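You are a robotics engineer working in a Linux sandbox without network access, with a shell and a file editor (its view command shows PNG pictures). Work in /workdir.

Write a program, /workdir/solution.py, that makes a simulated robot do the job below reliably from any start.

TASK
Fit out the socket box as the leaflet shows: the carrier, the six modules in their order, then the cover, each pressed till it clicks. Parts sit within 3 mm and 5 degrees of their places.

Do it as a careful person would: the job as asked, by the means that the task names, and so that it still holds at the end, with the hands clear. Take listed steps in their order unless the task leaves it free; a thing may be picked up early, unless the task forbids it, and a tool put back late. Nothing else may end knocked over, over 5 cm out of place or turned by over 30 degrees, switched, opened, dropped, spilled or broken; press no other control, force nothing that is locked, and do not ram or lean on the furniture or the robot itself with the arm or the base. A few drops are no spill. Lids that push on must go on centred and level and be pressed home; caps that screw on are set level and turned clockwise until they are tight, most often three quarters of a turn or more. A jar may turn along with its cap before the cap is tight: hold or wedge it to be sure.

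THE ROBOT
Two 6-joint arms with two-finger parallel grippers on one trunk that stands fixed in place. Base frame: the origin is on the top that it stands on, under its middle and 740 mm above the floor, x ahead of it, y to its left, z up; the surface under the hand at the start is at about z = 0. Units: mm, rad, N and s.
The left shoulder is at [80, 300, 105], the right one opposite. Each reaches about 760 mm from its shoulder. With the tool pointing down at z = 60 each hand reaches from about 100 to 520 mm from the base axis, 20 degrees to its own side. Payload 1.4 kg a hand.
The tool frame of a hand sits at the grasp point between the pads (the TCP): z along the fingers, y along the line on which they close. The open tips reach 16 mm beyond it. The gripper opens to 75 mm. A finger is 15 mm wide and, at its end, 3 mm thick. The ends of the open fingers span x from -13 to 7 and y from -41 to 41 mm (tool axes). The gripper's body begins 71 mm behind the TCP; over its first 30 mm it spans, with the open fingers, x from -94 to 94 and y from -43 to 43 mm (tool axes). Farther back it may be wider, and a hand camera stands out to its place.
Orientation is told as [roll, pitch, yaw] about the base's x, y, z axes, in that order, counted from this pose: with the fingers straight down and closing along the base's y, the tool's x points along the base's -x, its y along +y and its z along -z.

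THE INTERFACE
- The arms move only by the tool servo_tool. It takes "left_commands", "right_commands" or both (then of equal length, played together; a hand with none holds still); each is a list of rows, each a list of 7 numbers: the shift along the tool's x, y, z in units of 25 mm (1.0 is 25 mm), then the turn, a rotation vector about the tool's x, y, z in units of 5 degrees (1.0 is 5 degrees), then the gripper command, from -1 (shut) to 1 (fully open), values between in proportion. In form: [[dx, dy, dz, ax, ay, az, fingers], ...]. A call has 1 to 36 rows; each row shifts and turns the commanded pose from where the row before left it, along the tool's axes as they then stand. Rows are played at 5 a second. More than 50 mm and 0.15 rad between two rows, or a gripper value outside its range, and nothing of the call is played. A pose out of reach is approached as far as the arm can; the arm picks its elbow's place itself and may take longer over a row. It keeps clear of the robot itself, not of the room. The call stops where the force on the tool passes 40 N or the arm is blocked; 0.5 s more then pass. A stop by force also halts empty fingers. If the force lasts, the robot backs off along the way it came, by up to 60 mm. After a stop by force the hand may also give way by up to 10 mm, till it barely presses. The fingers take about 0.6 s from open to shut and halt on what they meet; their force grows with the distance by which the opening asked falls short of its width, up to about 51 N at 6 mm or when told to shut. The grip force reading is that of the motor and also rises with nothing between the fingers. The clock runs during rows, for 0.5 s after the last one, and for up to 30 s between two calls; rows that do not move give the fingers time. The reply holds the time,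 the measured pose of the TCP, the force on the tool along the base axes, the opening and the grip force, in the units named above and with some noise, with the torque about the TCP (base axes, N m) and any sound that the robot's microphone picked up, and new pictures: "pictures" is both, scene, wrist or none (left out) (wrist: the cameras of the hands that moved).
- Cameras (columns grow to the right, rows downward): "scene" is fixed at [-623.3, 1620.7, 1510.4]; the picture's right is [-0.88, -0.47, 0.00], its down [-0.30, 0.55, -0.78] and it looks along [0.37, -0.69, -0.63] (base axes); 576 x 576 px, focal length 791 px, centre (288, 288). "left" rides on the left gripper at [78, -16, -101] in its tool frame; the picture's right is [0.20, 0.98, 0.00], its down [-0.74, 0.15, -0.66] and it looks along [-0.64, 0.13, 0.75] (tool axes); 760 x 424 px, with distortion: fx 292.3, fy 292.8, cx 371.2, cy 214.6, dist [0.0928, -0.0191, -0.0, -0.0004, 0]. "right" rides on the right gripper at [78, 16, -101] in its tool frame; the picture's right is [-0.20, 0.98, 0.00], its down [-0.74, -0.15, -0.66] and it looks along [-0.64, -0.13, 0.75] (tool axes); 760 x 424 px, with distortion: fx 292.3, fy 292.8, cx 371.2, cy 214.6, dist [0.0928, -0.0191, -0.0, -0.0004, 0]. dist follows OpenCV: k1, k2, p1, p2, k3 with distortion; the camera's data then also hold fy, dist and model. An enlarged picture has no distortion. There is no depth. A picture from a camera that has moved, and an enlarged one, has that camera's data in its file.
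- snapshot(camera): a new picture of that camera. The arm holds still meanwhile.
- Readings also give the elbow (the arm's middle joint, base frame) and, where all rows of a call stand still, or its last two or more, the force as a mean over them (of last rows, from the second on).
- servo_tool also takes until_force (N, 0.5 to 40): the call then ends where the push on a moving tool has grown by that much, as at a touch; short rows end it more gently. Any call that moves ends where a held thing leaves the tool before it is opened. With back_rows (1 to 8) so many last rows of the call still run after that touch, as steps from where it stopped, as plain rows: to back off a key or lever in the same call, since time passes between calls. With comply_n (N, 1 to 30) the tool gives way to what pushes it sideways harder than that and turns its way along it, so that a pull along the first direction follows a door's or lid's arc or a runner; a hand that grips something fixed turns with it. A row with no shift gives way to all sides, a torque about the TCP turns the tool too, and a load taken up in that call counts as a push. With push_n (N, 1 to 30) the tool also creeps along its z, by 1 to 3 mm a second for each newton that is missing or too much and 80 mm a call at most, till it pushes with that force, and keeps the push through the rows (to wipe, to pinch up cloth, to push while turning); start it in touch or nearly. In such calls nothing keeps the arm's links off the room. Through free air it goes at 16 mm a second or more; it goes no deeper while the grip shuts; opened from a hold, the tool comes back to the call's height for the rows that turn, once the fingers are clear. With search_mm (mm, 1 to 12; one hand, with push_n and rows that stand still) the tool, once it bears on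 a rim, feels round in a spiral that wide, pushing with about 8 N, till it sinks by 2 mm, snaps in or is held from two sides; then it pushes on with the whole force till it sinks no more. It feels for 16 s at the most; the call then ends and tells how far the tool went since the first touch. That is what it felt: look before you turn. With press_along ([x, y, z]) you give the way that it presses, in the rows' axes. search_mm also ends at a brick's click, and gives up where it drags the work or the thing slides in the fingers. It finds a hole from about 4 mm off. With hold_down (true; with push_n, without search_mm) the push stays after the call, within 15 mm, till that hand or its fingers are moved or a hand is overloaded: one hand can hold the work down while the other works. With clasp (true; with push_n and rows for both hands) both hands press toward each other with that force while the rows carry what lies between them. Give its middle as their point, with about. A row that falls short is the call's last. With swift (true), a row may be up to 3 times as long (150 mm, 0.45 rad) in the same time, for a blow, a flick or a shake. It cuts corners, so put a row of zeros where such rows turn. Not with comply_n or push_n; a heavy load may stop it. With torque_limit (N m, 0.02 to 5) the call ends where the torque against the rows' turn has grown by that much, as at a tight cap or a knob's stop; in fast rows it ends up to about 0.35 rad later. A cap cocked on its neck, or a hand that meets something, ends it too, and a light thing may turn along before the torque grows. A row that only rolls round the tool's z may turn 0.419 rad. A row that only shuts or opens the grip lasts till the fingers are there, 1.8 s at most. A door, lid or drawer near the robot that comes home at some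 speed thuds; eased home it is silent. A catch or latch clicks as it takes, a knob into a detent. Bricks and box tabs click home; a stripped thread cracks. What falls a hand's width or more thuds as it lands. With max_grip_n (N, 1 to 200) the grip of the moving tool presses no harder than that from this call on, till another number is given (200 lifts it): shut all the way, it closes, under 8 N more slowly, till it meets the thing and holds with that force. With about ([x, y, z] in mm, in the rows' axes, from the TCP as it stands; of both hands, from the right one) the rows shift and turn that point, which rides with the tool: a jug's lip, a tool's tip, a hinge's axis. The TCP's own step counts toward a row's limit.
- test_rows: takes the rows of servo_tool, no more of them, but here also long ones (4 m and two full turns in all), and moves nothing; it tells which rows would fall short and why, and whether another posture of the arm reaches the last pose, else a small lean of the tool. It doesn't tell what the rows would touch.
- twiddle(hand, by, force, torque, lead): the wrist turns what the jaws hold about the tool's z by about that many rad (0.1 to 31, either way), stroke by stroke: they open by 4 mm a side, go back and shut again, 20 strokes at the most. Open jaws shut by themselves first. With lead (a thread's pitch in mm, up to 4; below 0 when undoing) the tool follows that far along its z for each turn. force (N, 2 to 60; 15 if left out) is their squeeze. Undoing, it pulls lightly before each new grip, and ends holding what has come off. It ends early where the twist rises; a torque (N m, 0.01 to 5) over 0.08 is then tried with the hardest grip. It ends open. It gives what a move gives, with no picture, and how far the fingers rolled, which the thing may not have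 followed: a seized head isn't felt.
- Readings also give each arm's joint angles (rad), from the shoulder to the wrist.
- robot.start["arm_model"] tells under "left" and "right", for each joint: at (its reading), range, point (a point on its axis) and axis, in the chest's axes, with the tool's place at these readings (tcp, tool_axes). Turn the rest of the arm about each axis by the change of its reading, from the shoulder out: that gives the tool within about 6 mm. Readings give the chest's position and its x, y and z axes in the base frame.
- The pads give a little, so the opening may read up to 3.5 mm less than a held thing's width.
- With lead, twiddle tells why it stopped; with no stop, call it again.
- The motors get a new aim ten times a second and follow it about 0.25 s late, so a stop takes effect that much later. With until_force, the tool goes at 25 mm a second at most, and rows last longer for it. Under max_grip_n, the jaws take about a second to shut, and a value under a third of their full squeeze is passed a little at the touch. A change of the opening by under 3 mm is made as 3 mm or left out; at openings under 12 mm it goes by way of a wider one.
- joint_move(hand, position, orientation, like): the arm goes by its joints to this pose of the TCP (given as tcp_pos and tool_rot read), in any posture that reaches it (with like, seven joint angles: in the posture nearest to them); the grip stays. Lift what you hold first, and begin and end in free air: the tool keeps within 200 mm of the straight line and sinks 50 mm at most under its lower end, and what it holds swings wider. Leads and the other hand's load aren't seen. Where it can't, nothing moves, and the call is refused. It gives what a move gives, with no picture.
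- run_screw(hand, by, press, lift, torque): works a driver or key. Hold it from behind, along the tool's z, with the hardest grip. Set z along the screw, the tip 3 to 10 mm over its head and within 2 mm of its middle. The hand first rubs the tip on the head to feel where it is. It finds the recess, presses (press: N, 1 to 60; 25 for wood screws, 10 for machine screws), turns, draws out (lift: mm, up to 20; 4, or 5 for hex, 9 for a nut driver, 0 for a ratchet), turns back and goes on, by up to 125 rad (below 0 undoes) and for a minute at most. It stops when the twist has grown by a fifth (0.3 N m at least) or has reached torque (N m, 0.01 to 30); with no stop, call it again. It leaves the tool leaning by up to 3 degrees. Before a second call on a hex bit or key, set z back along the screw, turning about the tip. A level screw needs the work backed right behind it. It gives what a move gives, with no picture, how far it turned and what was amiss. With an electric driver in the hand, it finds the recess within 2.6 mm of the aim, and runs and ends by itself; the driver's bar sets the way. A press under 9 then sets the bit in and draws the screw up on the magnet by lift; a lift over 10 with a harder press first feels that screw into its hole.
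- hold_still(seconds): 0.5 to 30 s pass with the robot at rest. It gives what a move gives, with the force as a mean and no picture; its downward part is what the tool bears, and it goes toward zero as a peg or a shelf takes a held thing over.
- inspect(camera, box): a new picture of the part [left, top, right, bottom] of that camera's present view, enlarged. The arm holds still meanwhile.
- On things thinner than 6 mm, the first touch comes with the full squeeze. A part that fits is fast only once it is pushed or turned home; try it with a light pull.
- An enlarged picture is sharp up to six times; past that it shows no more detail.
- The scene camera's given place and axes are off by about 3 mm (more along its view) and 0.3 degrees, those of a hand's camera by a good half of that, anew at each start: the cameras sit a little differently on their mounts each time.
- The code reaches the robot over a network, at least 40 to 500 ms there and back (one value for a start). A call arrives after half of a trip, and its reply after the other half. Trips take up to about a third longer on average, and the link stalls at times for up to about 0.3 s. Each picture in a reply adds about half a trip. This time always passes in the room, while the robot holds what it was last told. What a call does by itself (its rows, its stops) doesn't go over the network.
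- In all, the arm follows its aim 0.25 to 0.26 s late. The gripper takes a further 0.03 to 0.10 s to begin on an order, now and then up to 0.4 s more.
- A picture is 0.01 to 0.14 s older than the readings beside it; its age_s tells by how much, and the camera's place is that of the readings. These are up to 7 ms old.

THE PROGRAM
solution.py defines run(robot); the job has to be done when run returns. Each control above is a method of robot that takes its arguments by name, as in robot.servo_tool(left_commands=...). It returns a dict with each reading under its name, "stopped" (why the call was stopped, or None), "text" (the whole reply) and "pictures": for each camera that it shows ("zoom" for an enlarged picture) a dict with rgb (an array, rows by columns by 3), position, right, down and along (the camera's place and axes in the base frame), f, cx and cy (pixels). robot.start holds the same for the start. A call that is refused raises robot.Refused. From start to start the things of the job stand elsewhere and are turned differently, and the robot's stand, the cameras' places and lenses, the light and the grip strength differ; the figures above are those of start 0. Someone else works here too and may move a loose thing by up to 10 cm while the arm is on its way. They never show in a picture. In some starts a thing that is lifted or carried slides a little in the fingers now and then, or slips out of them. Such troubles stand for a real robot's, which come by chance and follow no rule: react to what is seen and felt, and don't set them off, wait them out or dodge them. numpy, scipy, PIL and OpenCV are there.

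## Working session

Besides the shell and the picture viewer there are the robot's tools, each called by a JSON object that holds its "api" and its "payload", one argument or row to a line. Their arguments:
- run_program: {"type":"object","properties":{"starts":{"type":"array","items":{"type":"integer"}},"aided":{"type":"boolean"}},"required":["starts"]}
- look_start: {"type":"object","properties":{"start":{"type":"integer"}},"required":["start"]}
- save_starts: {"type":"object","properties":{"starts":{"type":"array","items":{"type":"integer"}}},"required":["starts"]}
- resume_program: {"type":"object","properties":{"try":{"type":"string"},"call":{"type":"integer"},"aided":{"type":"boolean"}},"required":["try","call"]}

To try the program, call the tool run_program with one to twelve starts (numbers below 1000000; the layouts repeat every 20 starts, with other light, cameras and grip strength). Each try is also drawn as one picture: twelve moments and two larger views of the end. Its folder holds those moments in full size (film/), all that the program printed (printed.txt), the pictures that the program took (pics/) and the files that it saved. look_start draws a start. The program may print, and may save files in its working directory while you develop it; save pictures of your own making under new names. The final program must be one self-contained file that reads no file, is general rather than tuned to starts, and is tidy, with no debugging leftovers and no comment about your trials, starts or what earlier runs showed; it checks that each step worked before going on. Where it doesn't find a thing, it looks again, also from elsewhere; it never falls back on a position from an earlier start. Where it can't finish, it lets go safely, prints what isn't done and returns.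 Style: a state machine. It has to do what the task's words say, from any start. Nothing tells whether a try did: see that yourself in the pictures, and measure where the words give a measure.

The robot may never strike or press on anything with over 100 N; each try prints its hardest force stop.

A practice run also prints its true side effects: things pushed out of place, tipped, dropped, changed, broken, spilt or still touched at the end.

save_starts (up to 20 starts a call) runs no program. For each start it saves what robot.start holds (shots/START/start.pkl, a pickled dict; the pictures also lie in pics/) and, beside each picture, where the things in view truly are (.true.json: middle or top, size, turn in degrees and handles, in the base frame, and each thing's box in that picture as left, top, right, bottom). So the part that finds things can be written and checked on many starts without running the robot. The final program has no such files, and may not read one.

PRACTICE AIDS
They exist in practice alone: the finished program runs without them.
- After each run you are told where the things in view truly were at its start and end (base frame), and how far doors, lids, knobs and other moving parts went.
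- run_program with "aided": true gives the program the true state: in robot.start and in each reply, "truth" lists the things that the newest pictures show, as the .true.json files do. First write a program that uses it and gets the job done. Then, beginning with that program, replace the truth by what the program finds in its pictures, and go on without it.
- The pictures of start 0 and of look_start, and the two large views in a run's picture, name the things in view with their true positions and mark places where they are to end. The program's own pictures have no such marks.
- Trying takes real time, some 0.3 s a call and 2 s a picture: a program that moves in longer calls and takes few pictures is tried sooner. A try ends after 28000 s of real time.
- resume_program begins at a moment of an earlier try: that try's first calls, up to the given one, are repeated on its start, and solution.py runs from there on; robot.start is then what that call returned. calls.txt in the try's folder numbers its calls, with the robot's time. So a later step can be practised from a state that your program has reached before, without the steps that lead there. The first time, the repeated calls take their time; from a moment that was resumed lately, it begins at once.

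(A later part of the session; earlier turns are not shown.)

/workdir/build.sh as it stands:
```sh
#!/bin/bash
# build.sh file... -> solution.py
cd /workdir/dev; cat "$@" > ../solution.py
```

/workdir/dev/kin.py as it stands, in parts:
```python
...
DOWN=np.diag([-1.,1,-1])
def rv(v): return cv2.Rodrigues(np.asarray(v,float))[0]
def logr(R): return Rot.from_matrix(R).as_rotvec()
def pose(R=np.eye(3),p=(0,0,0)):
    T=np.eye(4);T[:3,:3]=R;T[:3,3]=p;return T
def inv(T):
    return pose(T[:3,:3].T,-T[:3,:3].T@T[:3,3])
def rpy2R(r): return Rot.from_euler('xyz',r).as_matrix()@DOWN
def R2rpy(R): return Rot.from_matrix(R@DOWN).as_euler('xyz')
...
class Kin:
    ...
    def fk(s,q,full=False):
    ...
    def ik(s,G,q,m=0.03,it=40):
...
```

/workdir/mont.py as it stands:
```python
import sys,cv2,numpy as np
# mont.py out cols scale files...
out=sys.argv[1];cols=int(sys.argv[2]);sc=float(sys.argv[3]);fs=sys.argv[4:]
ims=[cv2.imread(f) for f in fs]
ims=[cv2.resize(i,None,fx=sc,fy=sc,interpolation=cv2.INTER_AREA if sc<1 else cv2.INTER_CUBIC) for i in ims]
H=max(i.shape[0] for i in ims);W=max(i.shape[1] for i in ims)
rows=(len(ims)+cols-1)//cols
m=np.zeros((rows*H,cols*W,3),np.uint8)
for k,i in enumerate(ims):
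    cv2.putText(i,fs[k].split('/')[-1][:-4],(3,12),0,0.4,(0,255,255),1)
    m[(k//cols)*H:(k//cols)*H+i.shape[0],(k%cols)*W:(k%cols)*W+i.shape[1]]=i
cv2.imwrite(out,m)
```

View /tmp/a.png

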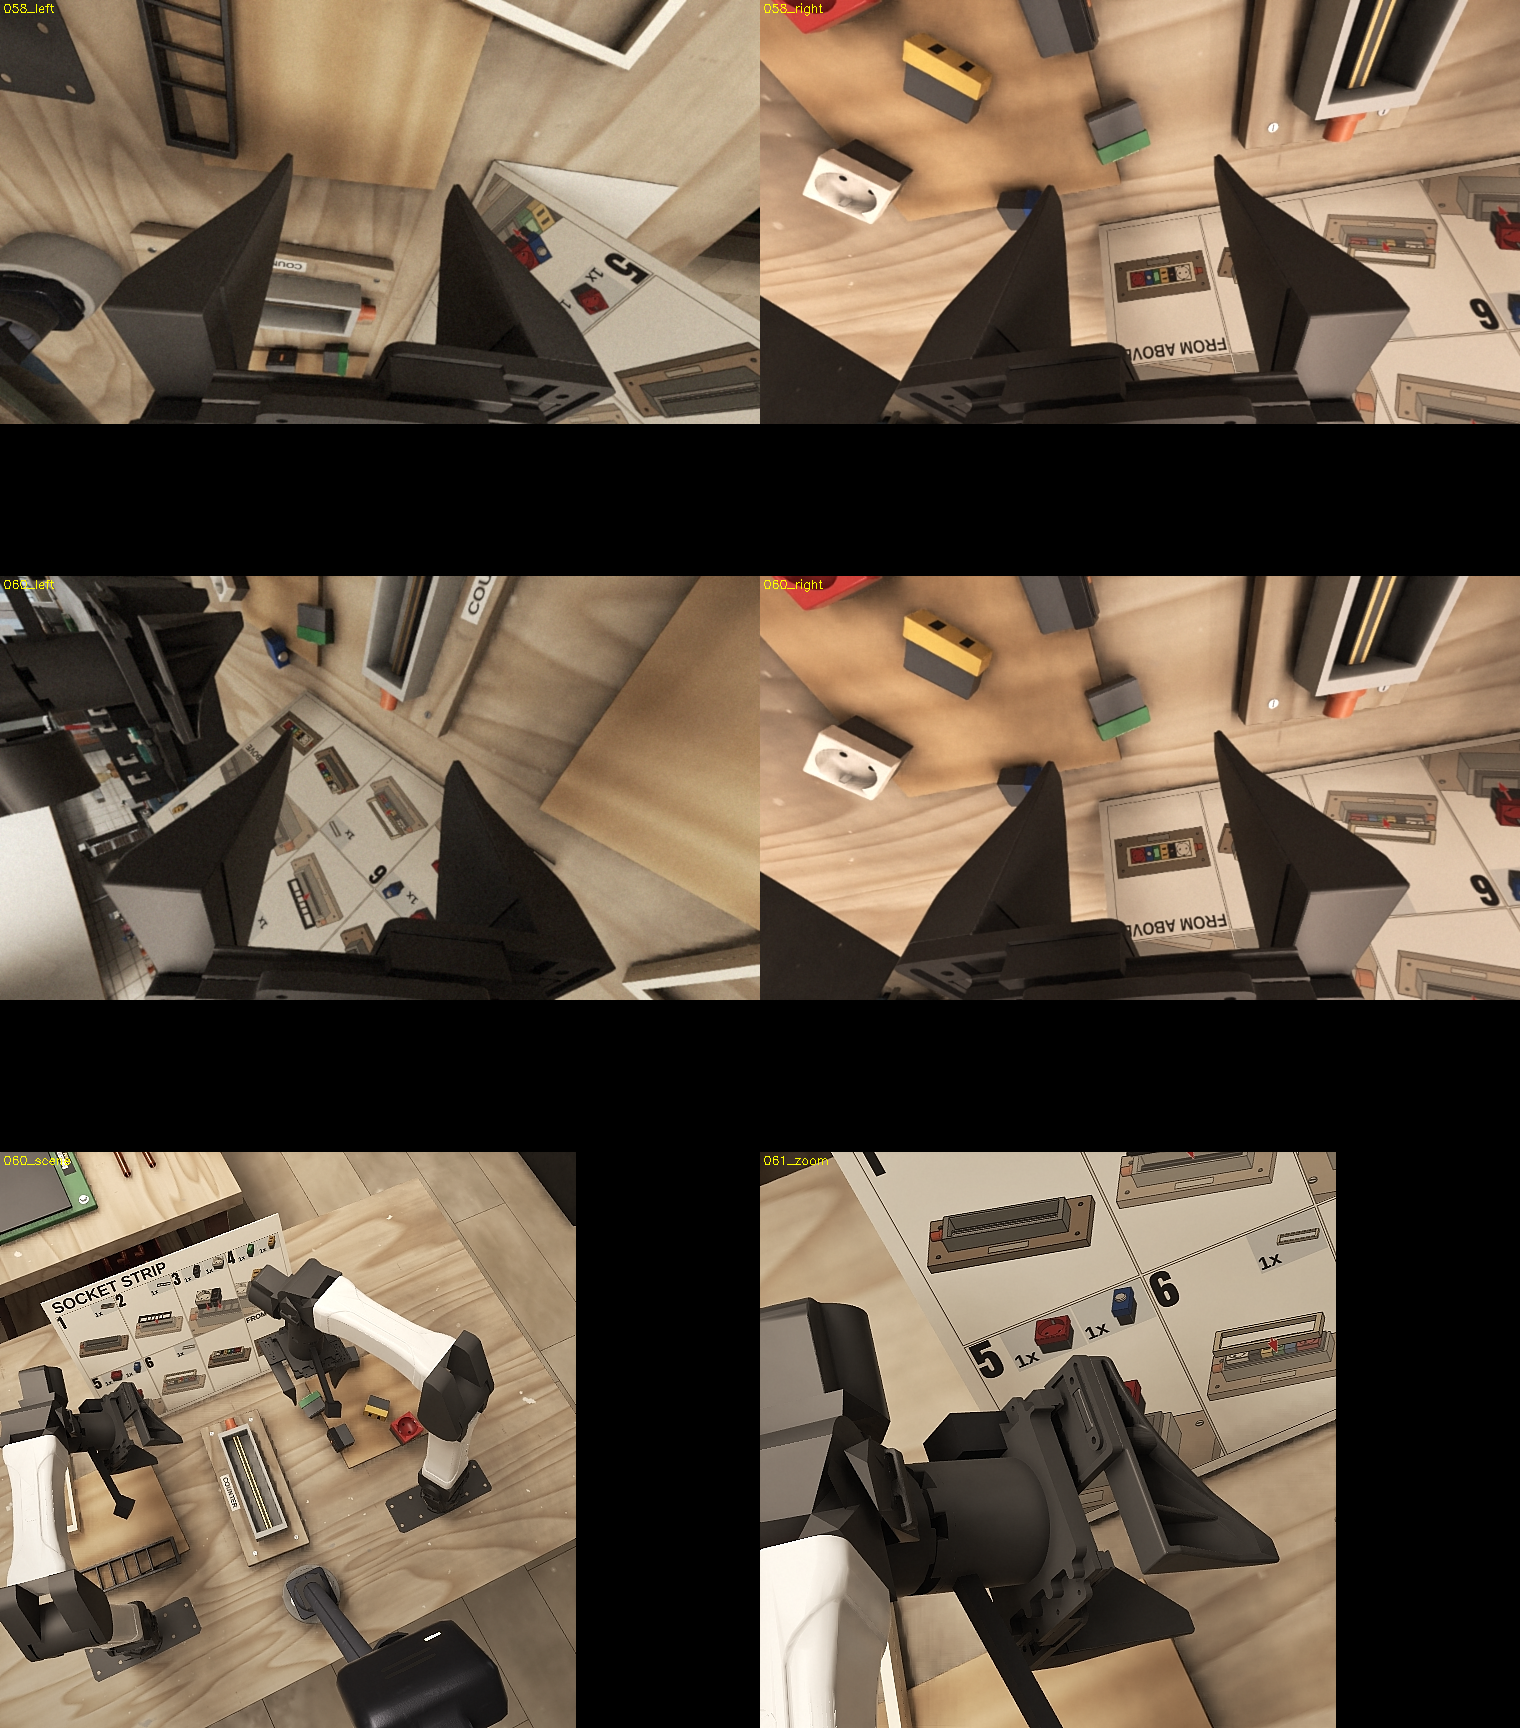

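```bash
cd /workdir; cat > dev/xm.py <<'E'
import pickle,time
np.set_printoptions(precision=3,suppress=True,linewidth=170)
LOG=[]
class Arm:
    def __init__(s,robot,side):
        s.r=robot;s.side=side;s.k=Kin(robot.start,side);s.grip=1.;s.read(robot.start)
        s.C=s.T.copy();s.qc=s.q.copy()
    def read(s,r):
        s.last=r
        s.q=np.array(r[s.side+'_joint angles'])[J]
        s.T=pose(rpy2R(r[s.side+'_tool_rot']),r[s.side+'_tcp_pos'])
        s.F=np.r_[r.get(s.side+'_mean force',r[s.side+'_wrist_force']),r[s.side+'_wrist_torque']]
        s.w=r[s.side+'_gripper_width']
    def sync(s,G):
        r=s.r.joint_move(hand=s.side,position=list(G[:3,3]),orientation=list(R2rpy(G[:3,:3])))
        s.C=G.copy();s.qc=s.k.ik(G,np.array(r[s.side+'_joint angles'])[J])[0];s.read(r);s.play([G,G])
    def play(s,Ts,tag='',**kw):
        for i in range(0,len(Ts),36):
            rows=[]
            for G in Ts[i:i+36]:
                D=inv(s.C)@G
                rows.append([*(D[:3,3]/25),*(np.degrees(logr(D[:3,:3]))/5),s.grip]);s.C=G.copy()
            r=s.r.servo_tool(**{s.side+'_commands':[[float(x) for x in w] for w in rows]},**kw)
            s.read(r);s.qc=s.k.ik(s.C,s.qc,m=0)[0]
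            if r['stopped']:print('STOP',r['stopped']);break
        LOG.append(dict(side=s.side,tag=tag,q=s.q,qc=s.qc,T=s.T,C=s.C,F=s.F,w=s.w,t=r['time']))
        return r
    def goq(s,q,tag='',hold=2,**kw):
        n=1
        while True:
            Ts=[s.k.fk(s.qc+(q-s.qc)*i/n) for i in range(n+1)]
            Ts[0]=s.C
            if all(np.linalg.norm(a[:3,3]-b[:3,3])<35 and np.linalg.norm(logr(a[:3,:3].T@b[:3,:3]))<0.13 for a,b in zip(Ts,Ts[1:])):break
            n+=1
        return s.play(Ts[1:]+[Ts[-1]]*hold,tag,**kw)
    def solve(s,G):
        for q0 in [s.qc,s.k.at,[0,.5,1,1,1.57,1.5],[0,.5,1,1,1.57,-1.5]]:
            q,e=s.k.ik(G,q0)
            if e<1:return q
        return None
    def go(s,G,tag='',**kw):
        q=s.solve(G)
        if q is None: print('unreachable',tag,G[:3,3]);return None
        return s.goq(q,tag,**kw)
    def line(s,G,step=10,tag='',hold=2,**kw):
        d=G[:3,3]-s.C[:3,3];w=logr(G[:3,:3]@s.C[:3,:3].T)
        n=int(max(1,np.ceil(np.linalg.norm(d)/step),np.ceil(np.linalg.norm(w)/0.1)))
        return s.play([pose(rv(w*i/n)@s.C[:3,:3],s.C[:3,3]+d*i/n) for i in range(1,n+1)]+[G]*hold,tag,**kw)
    def note(s,r,key,tag):
        p=dict(r['pictures'][key]);p['rgb']=cv2.imencode('.png',p['rgb'])[1]
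        LOG.append(dict(side=s.side,tag=tag,pic=p,kind=key,q=s.q,qc=s.qc,T=s.T,F=s.F,w=s.w,truth=r.get('truth')))
        return r['pictures'][key]
    def snap(s,tag=''):
        return s.note(s.r.snapshot(camera=s.side),s.side,tag)
    def zoom(s,box,tag='',cam=None):
        return s.note(s.r.inspect(camera=cam or s.side,box=[int(b) for b in box]),'zoom',tag)
def Rz(a):return rv([0,0,np.radians(a)])
def Ry(a):return rv([0,np.radians(a),0])
def Rx(a):return rv([np.radians(a),0,0])
def proj(p,X):
    d=np.atleast_2d(X)-p['position'];z=d@p['along'];x=d@p['right']/z;y=d@p['down']/z
    if 'dist' in p:
        r2=x*x+y*y;k=1+p['dist'][0]*r2+p['dist'][1]*r2*r2;x=x*k;y=y*k
    return np.c_[p['cx']+p['f']*x,p['cy']+p.get('fy',p['f'])*y]
def save():pickle.dump(LOG,open('log.pkl','wb'))
E
cat > dev/e2.py <<'E'
def run(robot):
    L=Arm(robot,'left');R=Arm(robot,'right')
    L.sync(pose(DOWN,[330,300,140]));R.sync(pose(DOWN,[330,-300,140]))
    rng=np.random.default_rng(0)
    for A,sg in((L,1),(R,-1)):
        for (x,y,z,yaw,tx,ty) in [(250,110,150,-60,0,0),(250,110,150,0,-30,0),(280,100,130,-100,0,0),(220,60,140,-90,20,0),(200,60,140,-20,0,0),(150,60,140,0,0,0),(150,150,200,-40,0,-20),(300,120,200,-90,-30,0),(230,30,220,-90,25,0),(250,30,120,-130,0,0),(230,0,120,-40,0,0)]:
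            G=pose(Rx(sg*tx)@Ry(ty)@Rz(sg*yaw)@DOWN,[x,11+sg*y,z])
            if A.go(G,'view'):
                A.snap('box')
                q0=A.qc.copy()
                for k in range(4):
                    A.goq(np.clip(q0+rng.choice([-1,1],6)*0.035,A.k.rng[:,0]+.02,A.k.rng[:,1]-.02),'fric',hold=4)
                    if k==0 and yaw==-60:A.snap('box')
                    if k==1 and yaw==-60:A.snap('box')
        A.go(pose(DOWN,[300,sg*300,150]))
    save()
E
./build.sh kin.py xm.py e2.py; python3 - <<'E'
import pickle,numpy as np,sys
sys.path.insert(0,'dev');from kin import *
np.set_printoptions(precision=3,suppress=True,linewidth=170)
for s in range(20):
    d=pickle.load(open(f'shots/{s}/start.pkl','rb'))
    o=[]
    for side in['left','right']:
        T=pose(rpy2R(d[side+'_tool_rot']),d[side+'_tcp_pos']);p=d['pictures'][side]
        C=inv(T)@pose(np.c_[p['right'],p['down'],p['along']],p['position'])
        o+=[C[:3,3].round(1),C[:3,2],p['f'],p['cx'],p['cy'],p['dist'][:2],p['rgb'].shape[:2]]
    print(s,*o)
E
```

```text
0 [  76.7  -16.2 -101.4] [-0.643  0.134  0.754] 292.3 371.2 214.6 [ 0.093 -0.019] (424, 760) [  77.1   14.8 -101.6] [-0.642 -0.132  0.755] 292.3 371.2 214.6 [ 0.093 -0.019] (424, 760)
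1 [  78.2  -16.9 -101.3] [-0.643  0.134  0.754] 292.3 371.2 214.6 [ 0.093 -0.019] (424, 760) [  79.3   15.7 -101.8] [-0.643 -0.133  0.755] 292.3 371.2 214.6 [ 0.093 -0.019] (424, 760)
2 [  78.4  -16.3 -101.4] [-0.644  0.134  0.753] 292.3 371.2 214.6 [ 0.093 -0.019] (424, 760) [  78.8   17.2 -101.3] [-0.644 -0.133  0.753] 292.3 371.2 214.6 [ 0.093 -0.019] (424, 760)
3 [  78.   -15.8 -101.5] [-0.643  0.133  0.755] 292.3 371.2 214.6 [ 0.093 -0.019] (424, 760) [  77.1   17.1 -101.4] [-0.643 -0.133  0.754] 292.3 371.2 214.6 [ 0.093 -0.019] (424, 760)
4 [  78.3  -17.2 -101.2] [-0.645  0.133  0.753] 292.3 371.2 214.6 [ 0.093 -0.019] (424, 760) [  79.1   15.9 -101.2] [-0.644 -0.134  0.753] 292.3 371.2 214.6 [ 0.093 -0.019] (424, 760)
5 [  77.3  -17.1 -101.4] [-0.642  0.133  0.755] 292.3 371.2 214.6 [ 0.093 -0.019] (424, 760) [  78.4   14.7 -101.6] [-0.642 -0.134  0.755] 292.3 371.2 214.6 [ 0.093 -0.019] (424, 760)
6 [  78.1  -16.9 -101.2] [-0.644  0.133  0.753] 292.3 371.2 214.6 [ 0.093 -0.019] (424, 760) [  78.8   15.2 -101.7] [-0.644 -0.132  0.754] 292.3 371.2 214.6 [ 0.093 -0.019] (424, 760)
7 [  78.3  -16.  -101.3] [-0.642  0.134  0.755] 292.3 371.2 214.6 [ 0.093 -0.019] (424, 760) [  78.8   17.6 -101.8] [-0.643 -0.132  0.754] 292.3 371.2 214.6 [ 0.093 -0.019] (424, 760)
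8 [  78.6  -15.8 -101.2] [-0.644  0.134  0.753] 292.3 371.2 214.6 [ 0.093 -0.019] (424, 760) [  78.8   17.4 -101.9] [-0.644 -0.133  0.754] 292.3 371.2 214.6 [ 0.093 -0.019] (424, 760)
9 [  77.9  -15.5 -101.2] [-0.643  0.134  0.754] 292.3 371.2 214.6 [ 0.093 -0.019] (424, 760) [  77.8   17.3 -101.7] [-0.643 -0.133  0.754] 292.3 371.2 214.6 [ 0.093 -0.019] (424, 760)
10 [  78.1  -16.8 -101.2] [-0.643  0.135  0.754] 292.3 371.2 214.6 [ 0.093 -0.019] (424, 760) [  79.3   16.  -101.7] [-0.644 -0.132  0.754] 292.3 371.2 214.6 [ 0.093 -0.019] (424, 760)
11 [  77.5  -15.5 -100.9] [-0.641  0.133  0.756] 292.3 371.2 214.6 [ 0.093 -0.019] (424, 760) [  76.4   16.9 -101.5] [-0.641 -0.134  0.756] 292.3 371.2 214.6 [ 0.093 -0.019] (424, 760)
12 [  77.9  -16.3 -101.1] [-0.644  0.132  0.754] 292.3 371.2 214.6 [ 0.093 -0.019] (424, 760) [  78.8   15.9 -101.7] [-0.643 -0.134  0.754] 292.3 371.2 214.6 [ 0.093 -0.019] (424, 760)
13 [  78.2  -16.9 -101.2] [-0.642  0.132  0.755] 292.3 371.2 214.6 [ 0.093 -0.019] (424, 760) [  79.2   15.8 -101.6] [-0.642 -0.134  0.755] 292.3 371.2 214.6 [ 0.093 -0.019] (424, 760)
14 [  76.7  -16.6 -101.5] [-0.643  0.134  0.754] 292.3 371.2 214.6 [ 0.093 -0.019] (424, 760) [  77.5   14.4 -101.7] [-0.643 -0.134  0.754] 292.3 371.2 214.6 [ 0.093 -0.019] (424, 760)
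15 [  77.2  -15.5 -101.4] [-0.644  0.133  0.754] 292.3 371.2 214.6 [ 0.093 -0.019] (424, 760) [  76.5   16.7 -101.5] [-0.644 -0.133  0.753] 292.3 371.2 214.6 [ 0.093 -0.019] (424, 760)
16 [  78.1  -15.5 -101.3] [-0.642  0.135  0.754] 292.3 371.2 214.6 [ 0.093 -0.019] (424, 760) [  77.1   17.4 -101.6] [-0.643 -0.132  0.754] 292.3 371.2 214.6 [ 0.093 -0.019] (424, 760)
17 [  78.6  -16.3 -101.6] [-0.642  0.134  0.755] 292.3 371.2 214.6 [ 0.093 -0.019] (424, 760) [  79.2   17.2 -101.7] [-0.642 -0.134  0.755] 292.3 371.2 214.6 [ 0.093 -0.019] (424, 760)
18 [  77.8  -16.  -101.1] [-0.643  0.132  0.754] 292.3 371.2 214.6 [ 0.093 -0.019] (424, 760) [  77.    17.  -101.6] [-0.642 -0.134  0.755] 292.3 371.2 214.6 [ 0.093 -0.019] (424, 760)
19 [  78.1  -15.3 -101.2] [-0.643  0.133  0.754] 292.3 371.2 214.6 [ 0.093 -0.019] (424, 760) [  77.1   17.7 -101.7] [-0.643 -0.134  0.754] 292.3 371.2 214.6 [ 0.093 -0.019] (424, 760)
```

{"api": "run_program", "payload": {
  "starts": [15],
  "aided": true
}}

```text
start 15: the program ran to its end; ended at 180 s after 106 calls; force stops 0; side effects: none; picture: runs/006_start15/film.png
truly, at the start (base frame, mm): socket box middle [227.0, 11.0, 29.0], turned 176.0 degrees; carrier frame middle [183.0, 283.0, 16.0], turned 86.0 degrees; white power socket middle [318.0, -376.0, 28.0], turned 34.0 degrees; black rocker module middle [238.0, -180.0, 20.0], turned -89.0 degrees; yellow charger module middle [263.0, -272.0, 20.0], turned -45.0 degrees; green pilot light middle [322.0, -163.0, 18.0], turned 103.0 degrees; blue dimmer module middle [384.0, -268.0, 18.0], turned -14.0 degrees; red power socket middle [197.0, -298.0, 28.0], turned -171.0 degrees; cover frame middle [389.0, 345.0, 18.0], turned 171.0 degrees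; socket cover board middle [273.0, 293.0, 5.0], turned -88.0 degrees; socket module board middle [278.0, -280.0, 5.0], turned -91.0 degrees; socket strip leaflet middle [527.0, -1.0, 133.0], turned -91.0 degrees
truly, at the end (base frame, mm): socket box middle [227.0, 11.0, 29.0], turned 176.0 degrees; carrier frame middle [183.0, 283.0, 16.0], turned 86.0 degrees; white power socket middle [318.0, -376.0, 28.0], turned 34.0 degrees; black rocker module middle [238.0, -180.0, 20.0], turned -89.0 degrees; yellow charger module middle [263.0, -272.0, 20.0], turned -45.0 degrees; green pilot light middle [322.0, -163.0, 18.0], turned 103.0 degrees; blue dimmer module middle [384.0, -268.0, 18.0], turned -14.0 degrees; red power socket middle [197.0, -298.0, 28.0], turned -171.0 degrees; cover frame middle [389.0, 345.0, 18.0], turned 171.0 degrees; socket module board middle [278.0, -280.0, 5.0], turned -91.0 degrees; socket cover board middle [273.0, 293.0, 5.0], turned -88.0 degrees; socket strip leaflet middle [527.0, -1.0, 133.0], turned -91.0 degrees
unreachable view [220.  71. 140.]
unreachable view [150. 161. 200.]
unreachable view [230.  41. 220.]
unreachable view [220. -49. 140.]
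unreachable view [ 150. -139.  200.]
unreachable view [230. -19. 220.]
```

```bash
cd /workdir; cat > /tmp/t.py <<'E'
import pickle,numpy as np,sys,cv2
sys.path.insert(0,'dev');from kin import *
np.set_printoptions(precision=3,suppress=True,linewidth=170)
L=pickle.load(open('runs/006_start15/log.pkl','rb'))
d=pickle.load(open('shots/15/start.pkl','rb'))
for side in['left','right']:
    k=Kin(d,side)
    E=[];TAU=[];Q=[]
    for e in L:
        if e['side']==side and e['tag']=='fric':
            T,P,A=k.fk(e['q'],True)
            Jm=np.vstack([np.cross(A,T[:3,3]-P).T/1000,A.T])
            E.append(e['qc']-e['q']);TAU.append(Jm.T@e['F']);Q.append(e['q'])
    E=np.array(E);TAU=np.array(TAU)
    for j in range(6):
        c=np.polyfit(E[:,j],TAU[:,j],1)
        print(side,j,'fit',c,'res',np.std(TAU[:,j]-np.polyval(c,E[:,j])).round(3),(np.sort(E[:,j])*1000).round().astype(int)[::2])
ims=[]
for s in range(10):
    d=pickle.load(open(f'shots/{s}/start.pkl','rb'))
    im=d['pictures']['right']['rgb'][:,:,::-1]
    a=np.vstack([cv2.resize(im[145:185,445:485],None,fx=3,fy=3),cv2.resize(im[175:215,272:312],None,fx=3,fy=3)])
    a[::30]=(0,0,255);a[:,::30]=(0,0,255);ims.append(a)
cv2.imwrite('/tmp/a.png',np.hstack(ims))
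P=[e for e in L if 'pic' in e]
ims=[cv2.resize(cv2.imdecode(e['pic']['rgb'],1)[:,:,::-1],None,fx=.5,fy=.5,interpolation=cv2.INTER_AREA) for e in P]
cv2.imwrite('/tmp/b.png',np.vstack([np.hstack(ims[i:i+4]) for i in range(0,20,4)]))
E
python3 /tmp/t.py
```

```text
left 0 fit [-30.723  -0.048] res 0.216 [-18 -11  -7  -5  -4  -4  -2   3   4   4   5   6   6   7   9  11]
left 1 fit [-5.677  0.031] res 0.56 [-21 -19 -16 -16 -15 -14 -11 -11   5   9  10  12  14  16  17  19]
left 2 fit [-66.293  -0.295] res 0.657 [-38 -25 -24 -18 -16 -15 -13 -11   1   7   8  10  10  12  13  15]
left 3 fit [-16.001   0.077] res 0.775 [-14 -10  -8  -8  -5  -2  -1   9  11  12  13  13  16  17  18  20]
left 4 fit [-4.69   0.009] res 0.172 [-17 -14 -12 -12 -10  -9  -9   6   7   8   9   9   9  11  11  11]
left 5 fit [-4.288  0.009] res 0.118 [-17 -10  -8  -5  -4  -3  -3   4   5   6   7   9   9  13  14  16]
right 0 fit [-39.353  -0.083] res 0.224 [-15 -10  -6  -6  -5  -5  -4  -1  -1   0   0   2   4   6   8  12]
right 1 fit [-5.019  0.098] res 0.633 [-18 -15 -15 -13 -11  -8  -6   8   9  11  12  12  13  14  15  17]
right 2 fit [-72.161  -0.066] res 0.788 [-31 -22 -21 -20 -18 -15 -15  -8   1   2   6  11  12  12  13  16]
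right 3 fit [-5.468  0.166] res 0.82 [-13 -10  -8  -7  -6  -5  -3  -2   4   9   9  10  11  11  12  15]
right 4 fit [-3.043  0.017] res 0.128 [-17 -16 -14 -13 -10  -9  -7   4   4   6   7   7   7   9   9   9]
right 5 fit [-7.131  0.008] res 0.102 [-20 -15 -13 -10 -10  -8  -5   1   7   7   8   8   9  11  11  17]
```

View /tmp/a.png

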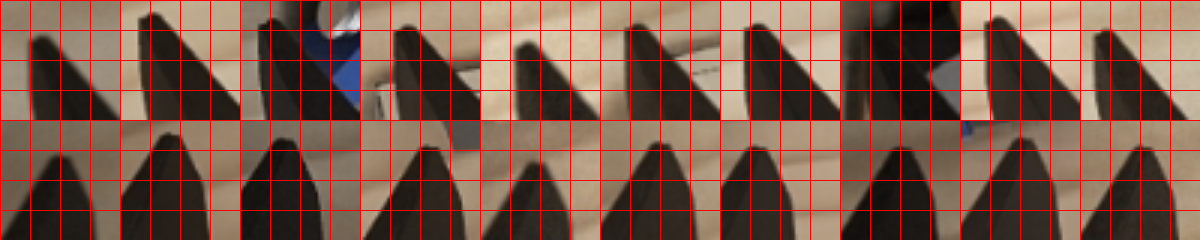

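View /tmp/b.png

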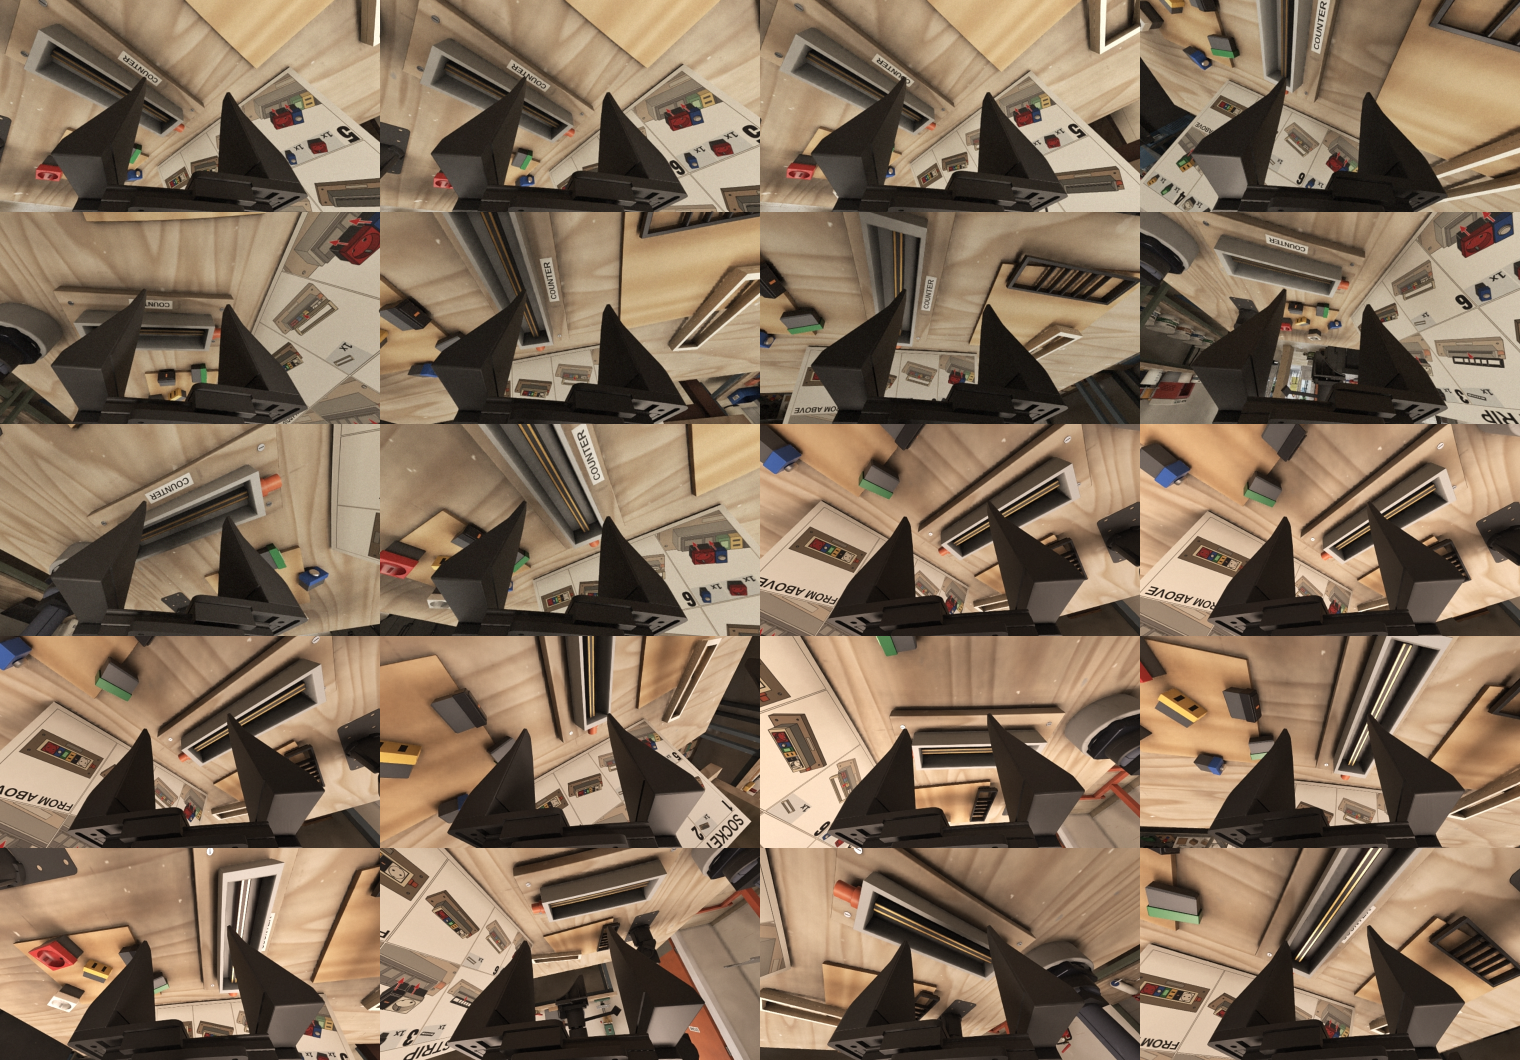

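```bash
cd /workdir; cat >> dev/xm.py <<'E'
def zoomat(A,p,X,size,tag):
    u=proj(p,np.array(X,float))[0];dist=(np.array(X)-p['position'])@p['along']
    h=max(size/dist*p['f']/2,36);w=h*760/424
    H,W=p['rgb'].shape[:2]
    if W==H:w=h=max(h,48)
    if not(0<u[0]<W and 0<u[1]<H):print('out of view',tag);return
    c=np.clip(u,[w,h],[W-w,H-h])
    return A.zoom([c[0]-w,c[1]-h,c[0]+w,c[1]+h],tag,cam='scene' if W==H else None)
def aim(A,X,yaw,dist=170,lean=20,tilt=0):
    # tool down, thing seen 'lean' deg off vertical
    R=Rz(yaw)@Ry(tilt)@DOWN
    d=R@np.array([-np.sin(np.radians(lean)),0,np.cos(np.radians(lean))])
    cam=np.array(X)-d*dist
    return pose(R,cam-R@np.array([78,16 if A.side=='right' else -16,-101]))
E
cat > dev/e3.py <<'E'
def run(robot):
    L=Arm(robot,'left');R=Arm(robot,'right')
    T={t['name'].split()[0] if 'socket ' not in t['name'][:7] else t['name']:t for t in robot.start['truth']}
    L.sync(pose(DOWN,[330,300,140]));R.sync(pose(DOWN,[330,-300,140]))
    for n,yaws in [('yellow',[-100,-45,45,100]),('green',[-60,10,100]),('blue',[-30,70]),('black',[-60,0,90]),('white',[-50,30]),('red',[-60,50])]:
        X=T[n]['centre']
        for yaw in yaws:
            if R.go(aim(R,X,yaw,190,25),n):
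                p=R.snap(n);zoomat(R,p,X,85,n)
    X=np.array(T['socket box']['centre'])
    for dx,yaw in[(70,20),(-40,110),(0,90),(50,60)]:
        if R.go(aim(R,X+[dx,0,25],yaw,180,25),'box'):
            p=R.snap('box');zoomat(R,p,X+[dx,0,25],110,'box')
    if R.go(pose(Ry(-25)@DOWN,[380,-150,110]),'leaf'):
        p=R.snap('leaf')
        R.zoom([300,150,480,250],'leaf')
    R.go(pose(DOWN,[330,-300,140]))
    for n,ds,yaws in [('carrier',[-60,0,60],[-90,0,90]),('cover',[-60,0],[-80,0,80])]:
        a=np.radians(T[n]['yaw'])
        for d in ds:
          X=np.array(T[n]['centre'])+d*np.array([np.cos(a),np.sin(a),0])
          for yaw in yaws:
            if L.go(aim(L,X,yaw,190,28),n):
                p=L.snap(n);zoomat(L,p,X,110,n)
    save()
E
./build.sh kin.py xm.py e3.py; cat > dev/dump.py <<'E'
import pickle,sys,cv2,os
run=sys.argv[1]
L=pickle.load(open(f'/workdir/runs/{run}/log.pkl','rb'))
os.makedirs(f'/tmp/{run}',exist_ok=True)
for i,e in enumerate(L):
    if 'pic' in e:
        cv2.imwrite(f"/tmp/{run}/{i:03d}_{e['tag']}_{e['kind']}.png",cv2.imdecode(e['pic']['rgb'],1)[:,:,::-1])
print(*sorted(os.listdir(f'/tmp/{run}')))
E
```

```text
(no output)
```

{"api": "run_program", "payload": {
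  "starts": [15],
  "aided": true
}}

```text
start 15: the program ran to its end; ended at 157 s after 108 calls; force stops 0; side effects: none; picture: runs/007_start15/film.png
truly, at the start (base frame, mm): socket box middle [227.0, 11.0, 29.0], turned 176.0 degrees; carrier frame middle [183.0, 283.0, 16.0], turned 86.0 degrees; white power socket middle [318.0, -376.0, 28.0], turned 34.0 degrees; black rocker module middle [238.0, -180.0, 20.0], turned -89.0 degrees; yellow charger module middle [263.0, -272.0, 20.0], turned -45.0 degrees; green pilot light middle [322.0, -163.0, 18.0], turned 103.0 degrees; blue dimmer module middle [384.0, -268.0, 18.0], turned -14.0 degrees; red power socket middle [197.0, -298.0, 28.0], turned -171.0 degrees; cover frame middle [389.0, 345.0, 18.0], turned 171.0 degrees; socket cover board middle [273.0, 293.0, 5.0], turned -88.0 degrees; socket module board middle [278.0, -280.0, 5.0], turned -91.0 degrees; socket strip leaflet middle [527.0, -1.0, 133.0], turned -91.0 degrees
truly, at the end (base frame, mm): socket box middle [227.0, 11.0, 29.0], turned 176.0 degrees; carrier frame middle [183.0, 283.0, 16.0], turned 86.0 degrees; white power socket middle [318.0, -376.0, 28.0], turned 34.0 degrees; black rocker module middle [238.0, -180.0, 20.0], turned -89.0 degrees; yellow charger module middle [263.0, -272.0, 20.0], turned -45.0 degrees; green pilot light middle [322.0, -163.0, 18.0], turned 103.0 degrees; blue dimmer module middle [384.0, -268.0, 18.0], turned -14.0 degrees; red power socket middle [197.0, -298.0, 28.0], turned -171.0 degrees; cover frame middle [389.0, 345.0, 18.0], turned 171.0 degrees; socket module board middle [278.0, -280.0, 5.0], turned -91.0 degrees; socket strip leaflet middle [539.0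, 3.0, 133.0], turned -91.0 degrees; socket cover board middle [273.0, 293.0, 5.0], turned -88.0 degrees
out of view carrier
out of view cover
out of view cover
out of view cover
out of view cover
```

```bash
cd /workdir; python3 dev/dump.py 007_start15 >/dev/null; cd /tmp/007_start15; python3 /workdir/mont.py /tmp/a.png 3 0.66 $(ls *{yellow,green,blue,black}_zoom.png); python3 /workdir/mont.py /tmp/b.png 2 1 $(ls *{white,red}_zoom.png *box_zoom.png)
```

```text
(no output)
```

View /tmp/a.png

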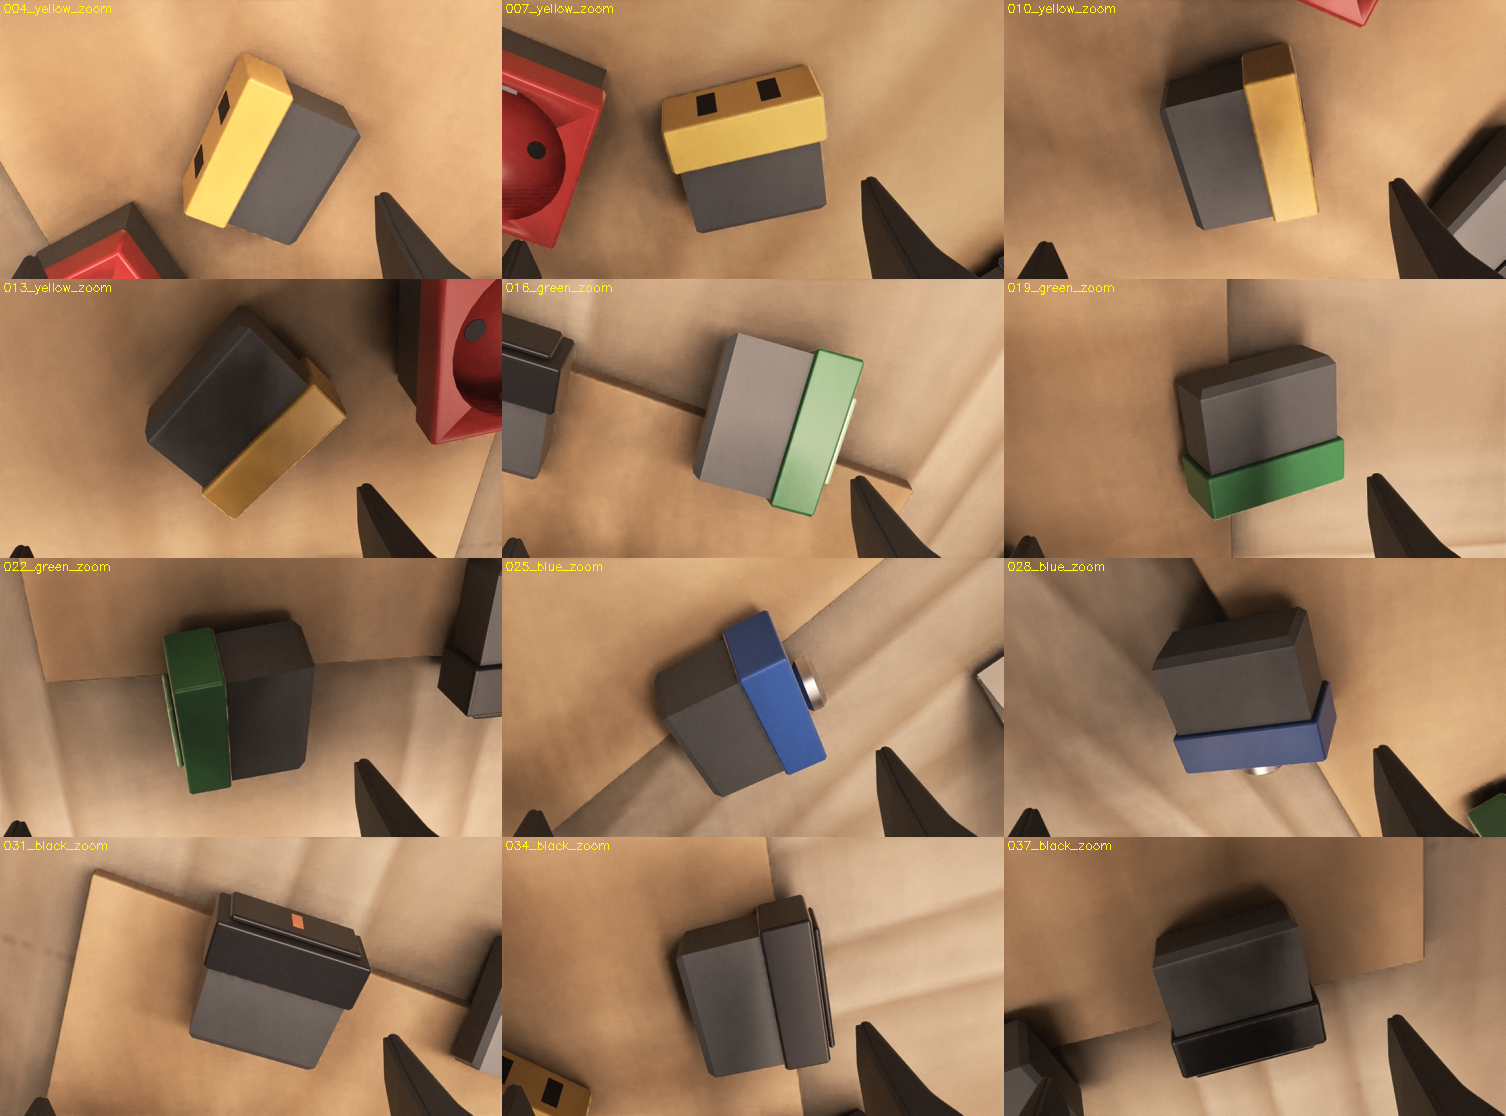

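View /tmp/b.png

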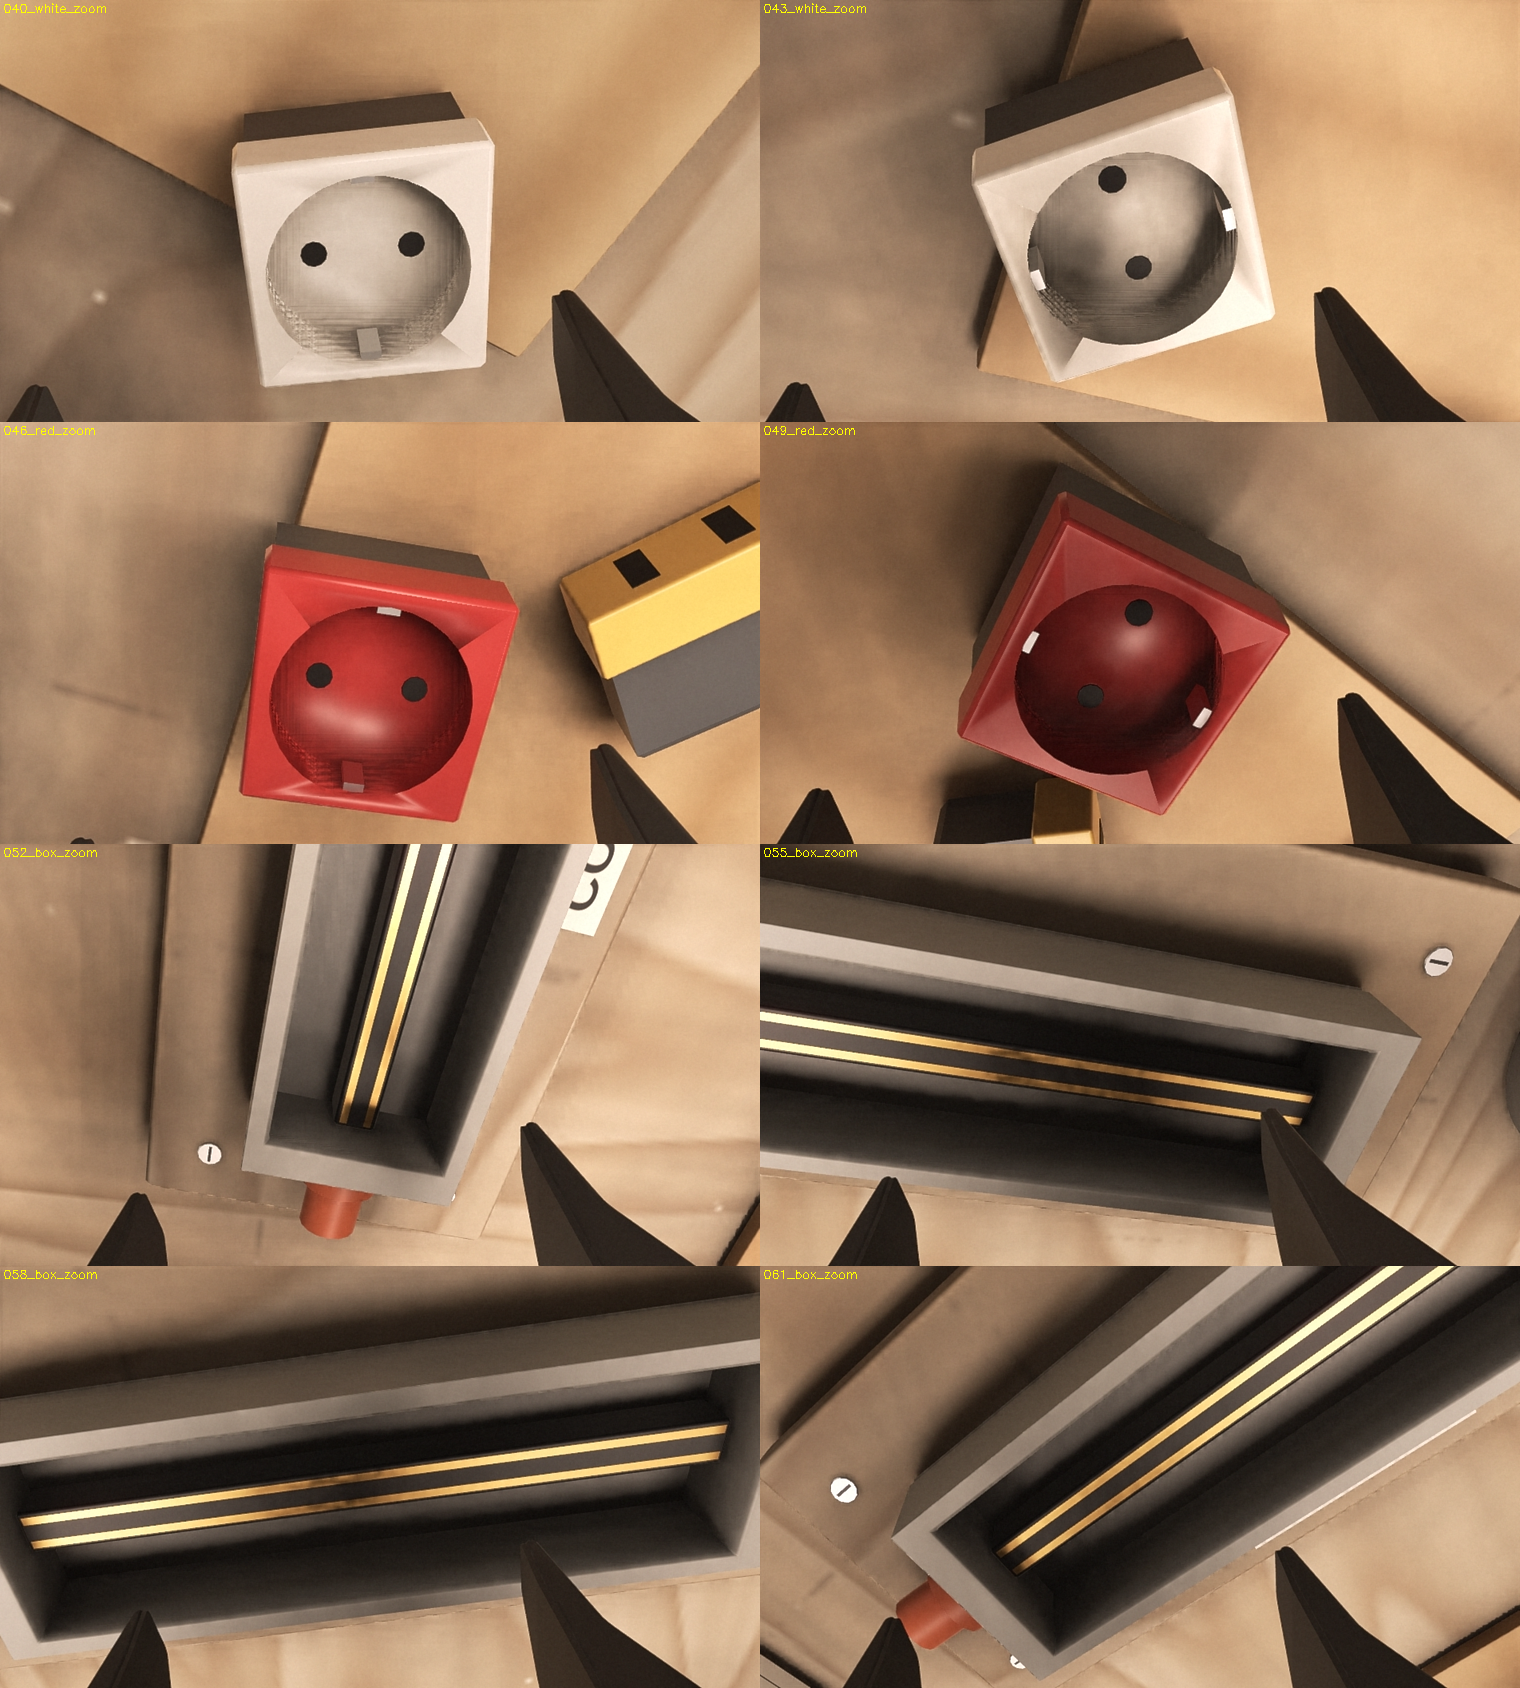

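```bash
cd /tmp/007_start15; python3 /workdir/mont.py /tmp/a.png 3 0.66 $(ls *{carrier,cover}_zoom.png *leaf_*.png); python3 - <<'E'
import cv2,numpy as np
a=cv2.imread('/workdir/runs/004_start15/pics/005_zoom.png')[130:300,300:530]
b=cv2.imread('/workdir/runs/004_start15/pics/003_zoom.png')[250:420,150:380]
cv2.imwrite('/tmp/b.png',cv2.resize(np.hstack([a,b]),None,fx=3,fy=3,interpolation=cv2.INTER_CUBIC))
E
```

```text
(no output)
```

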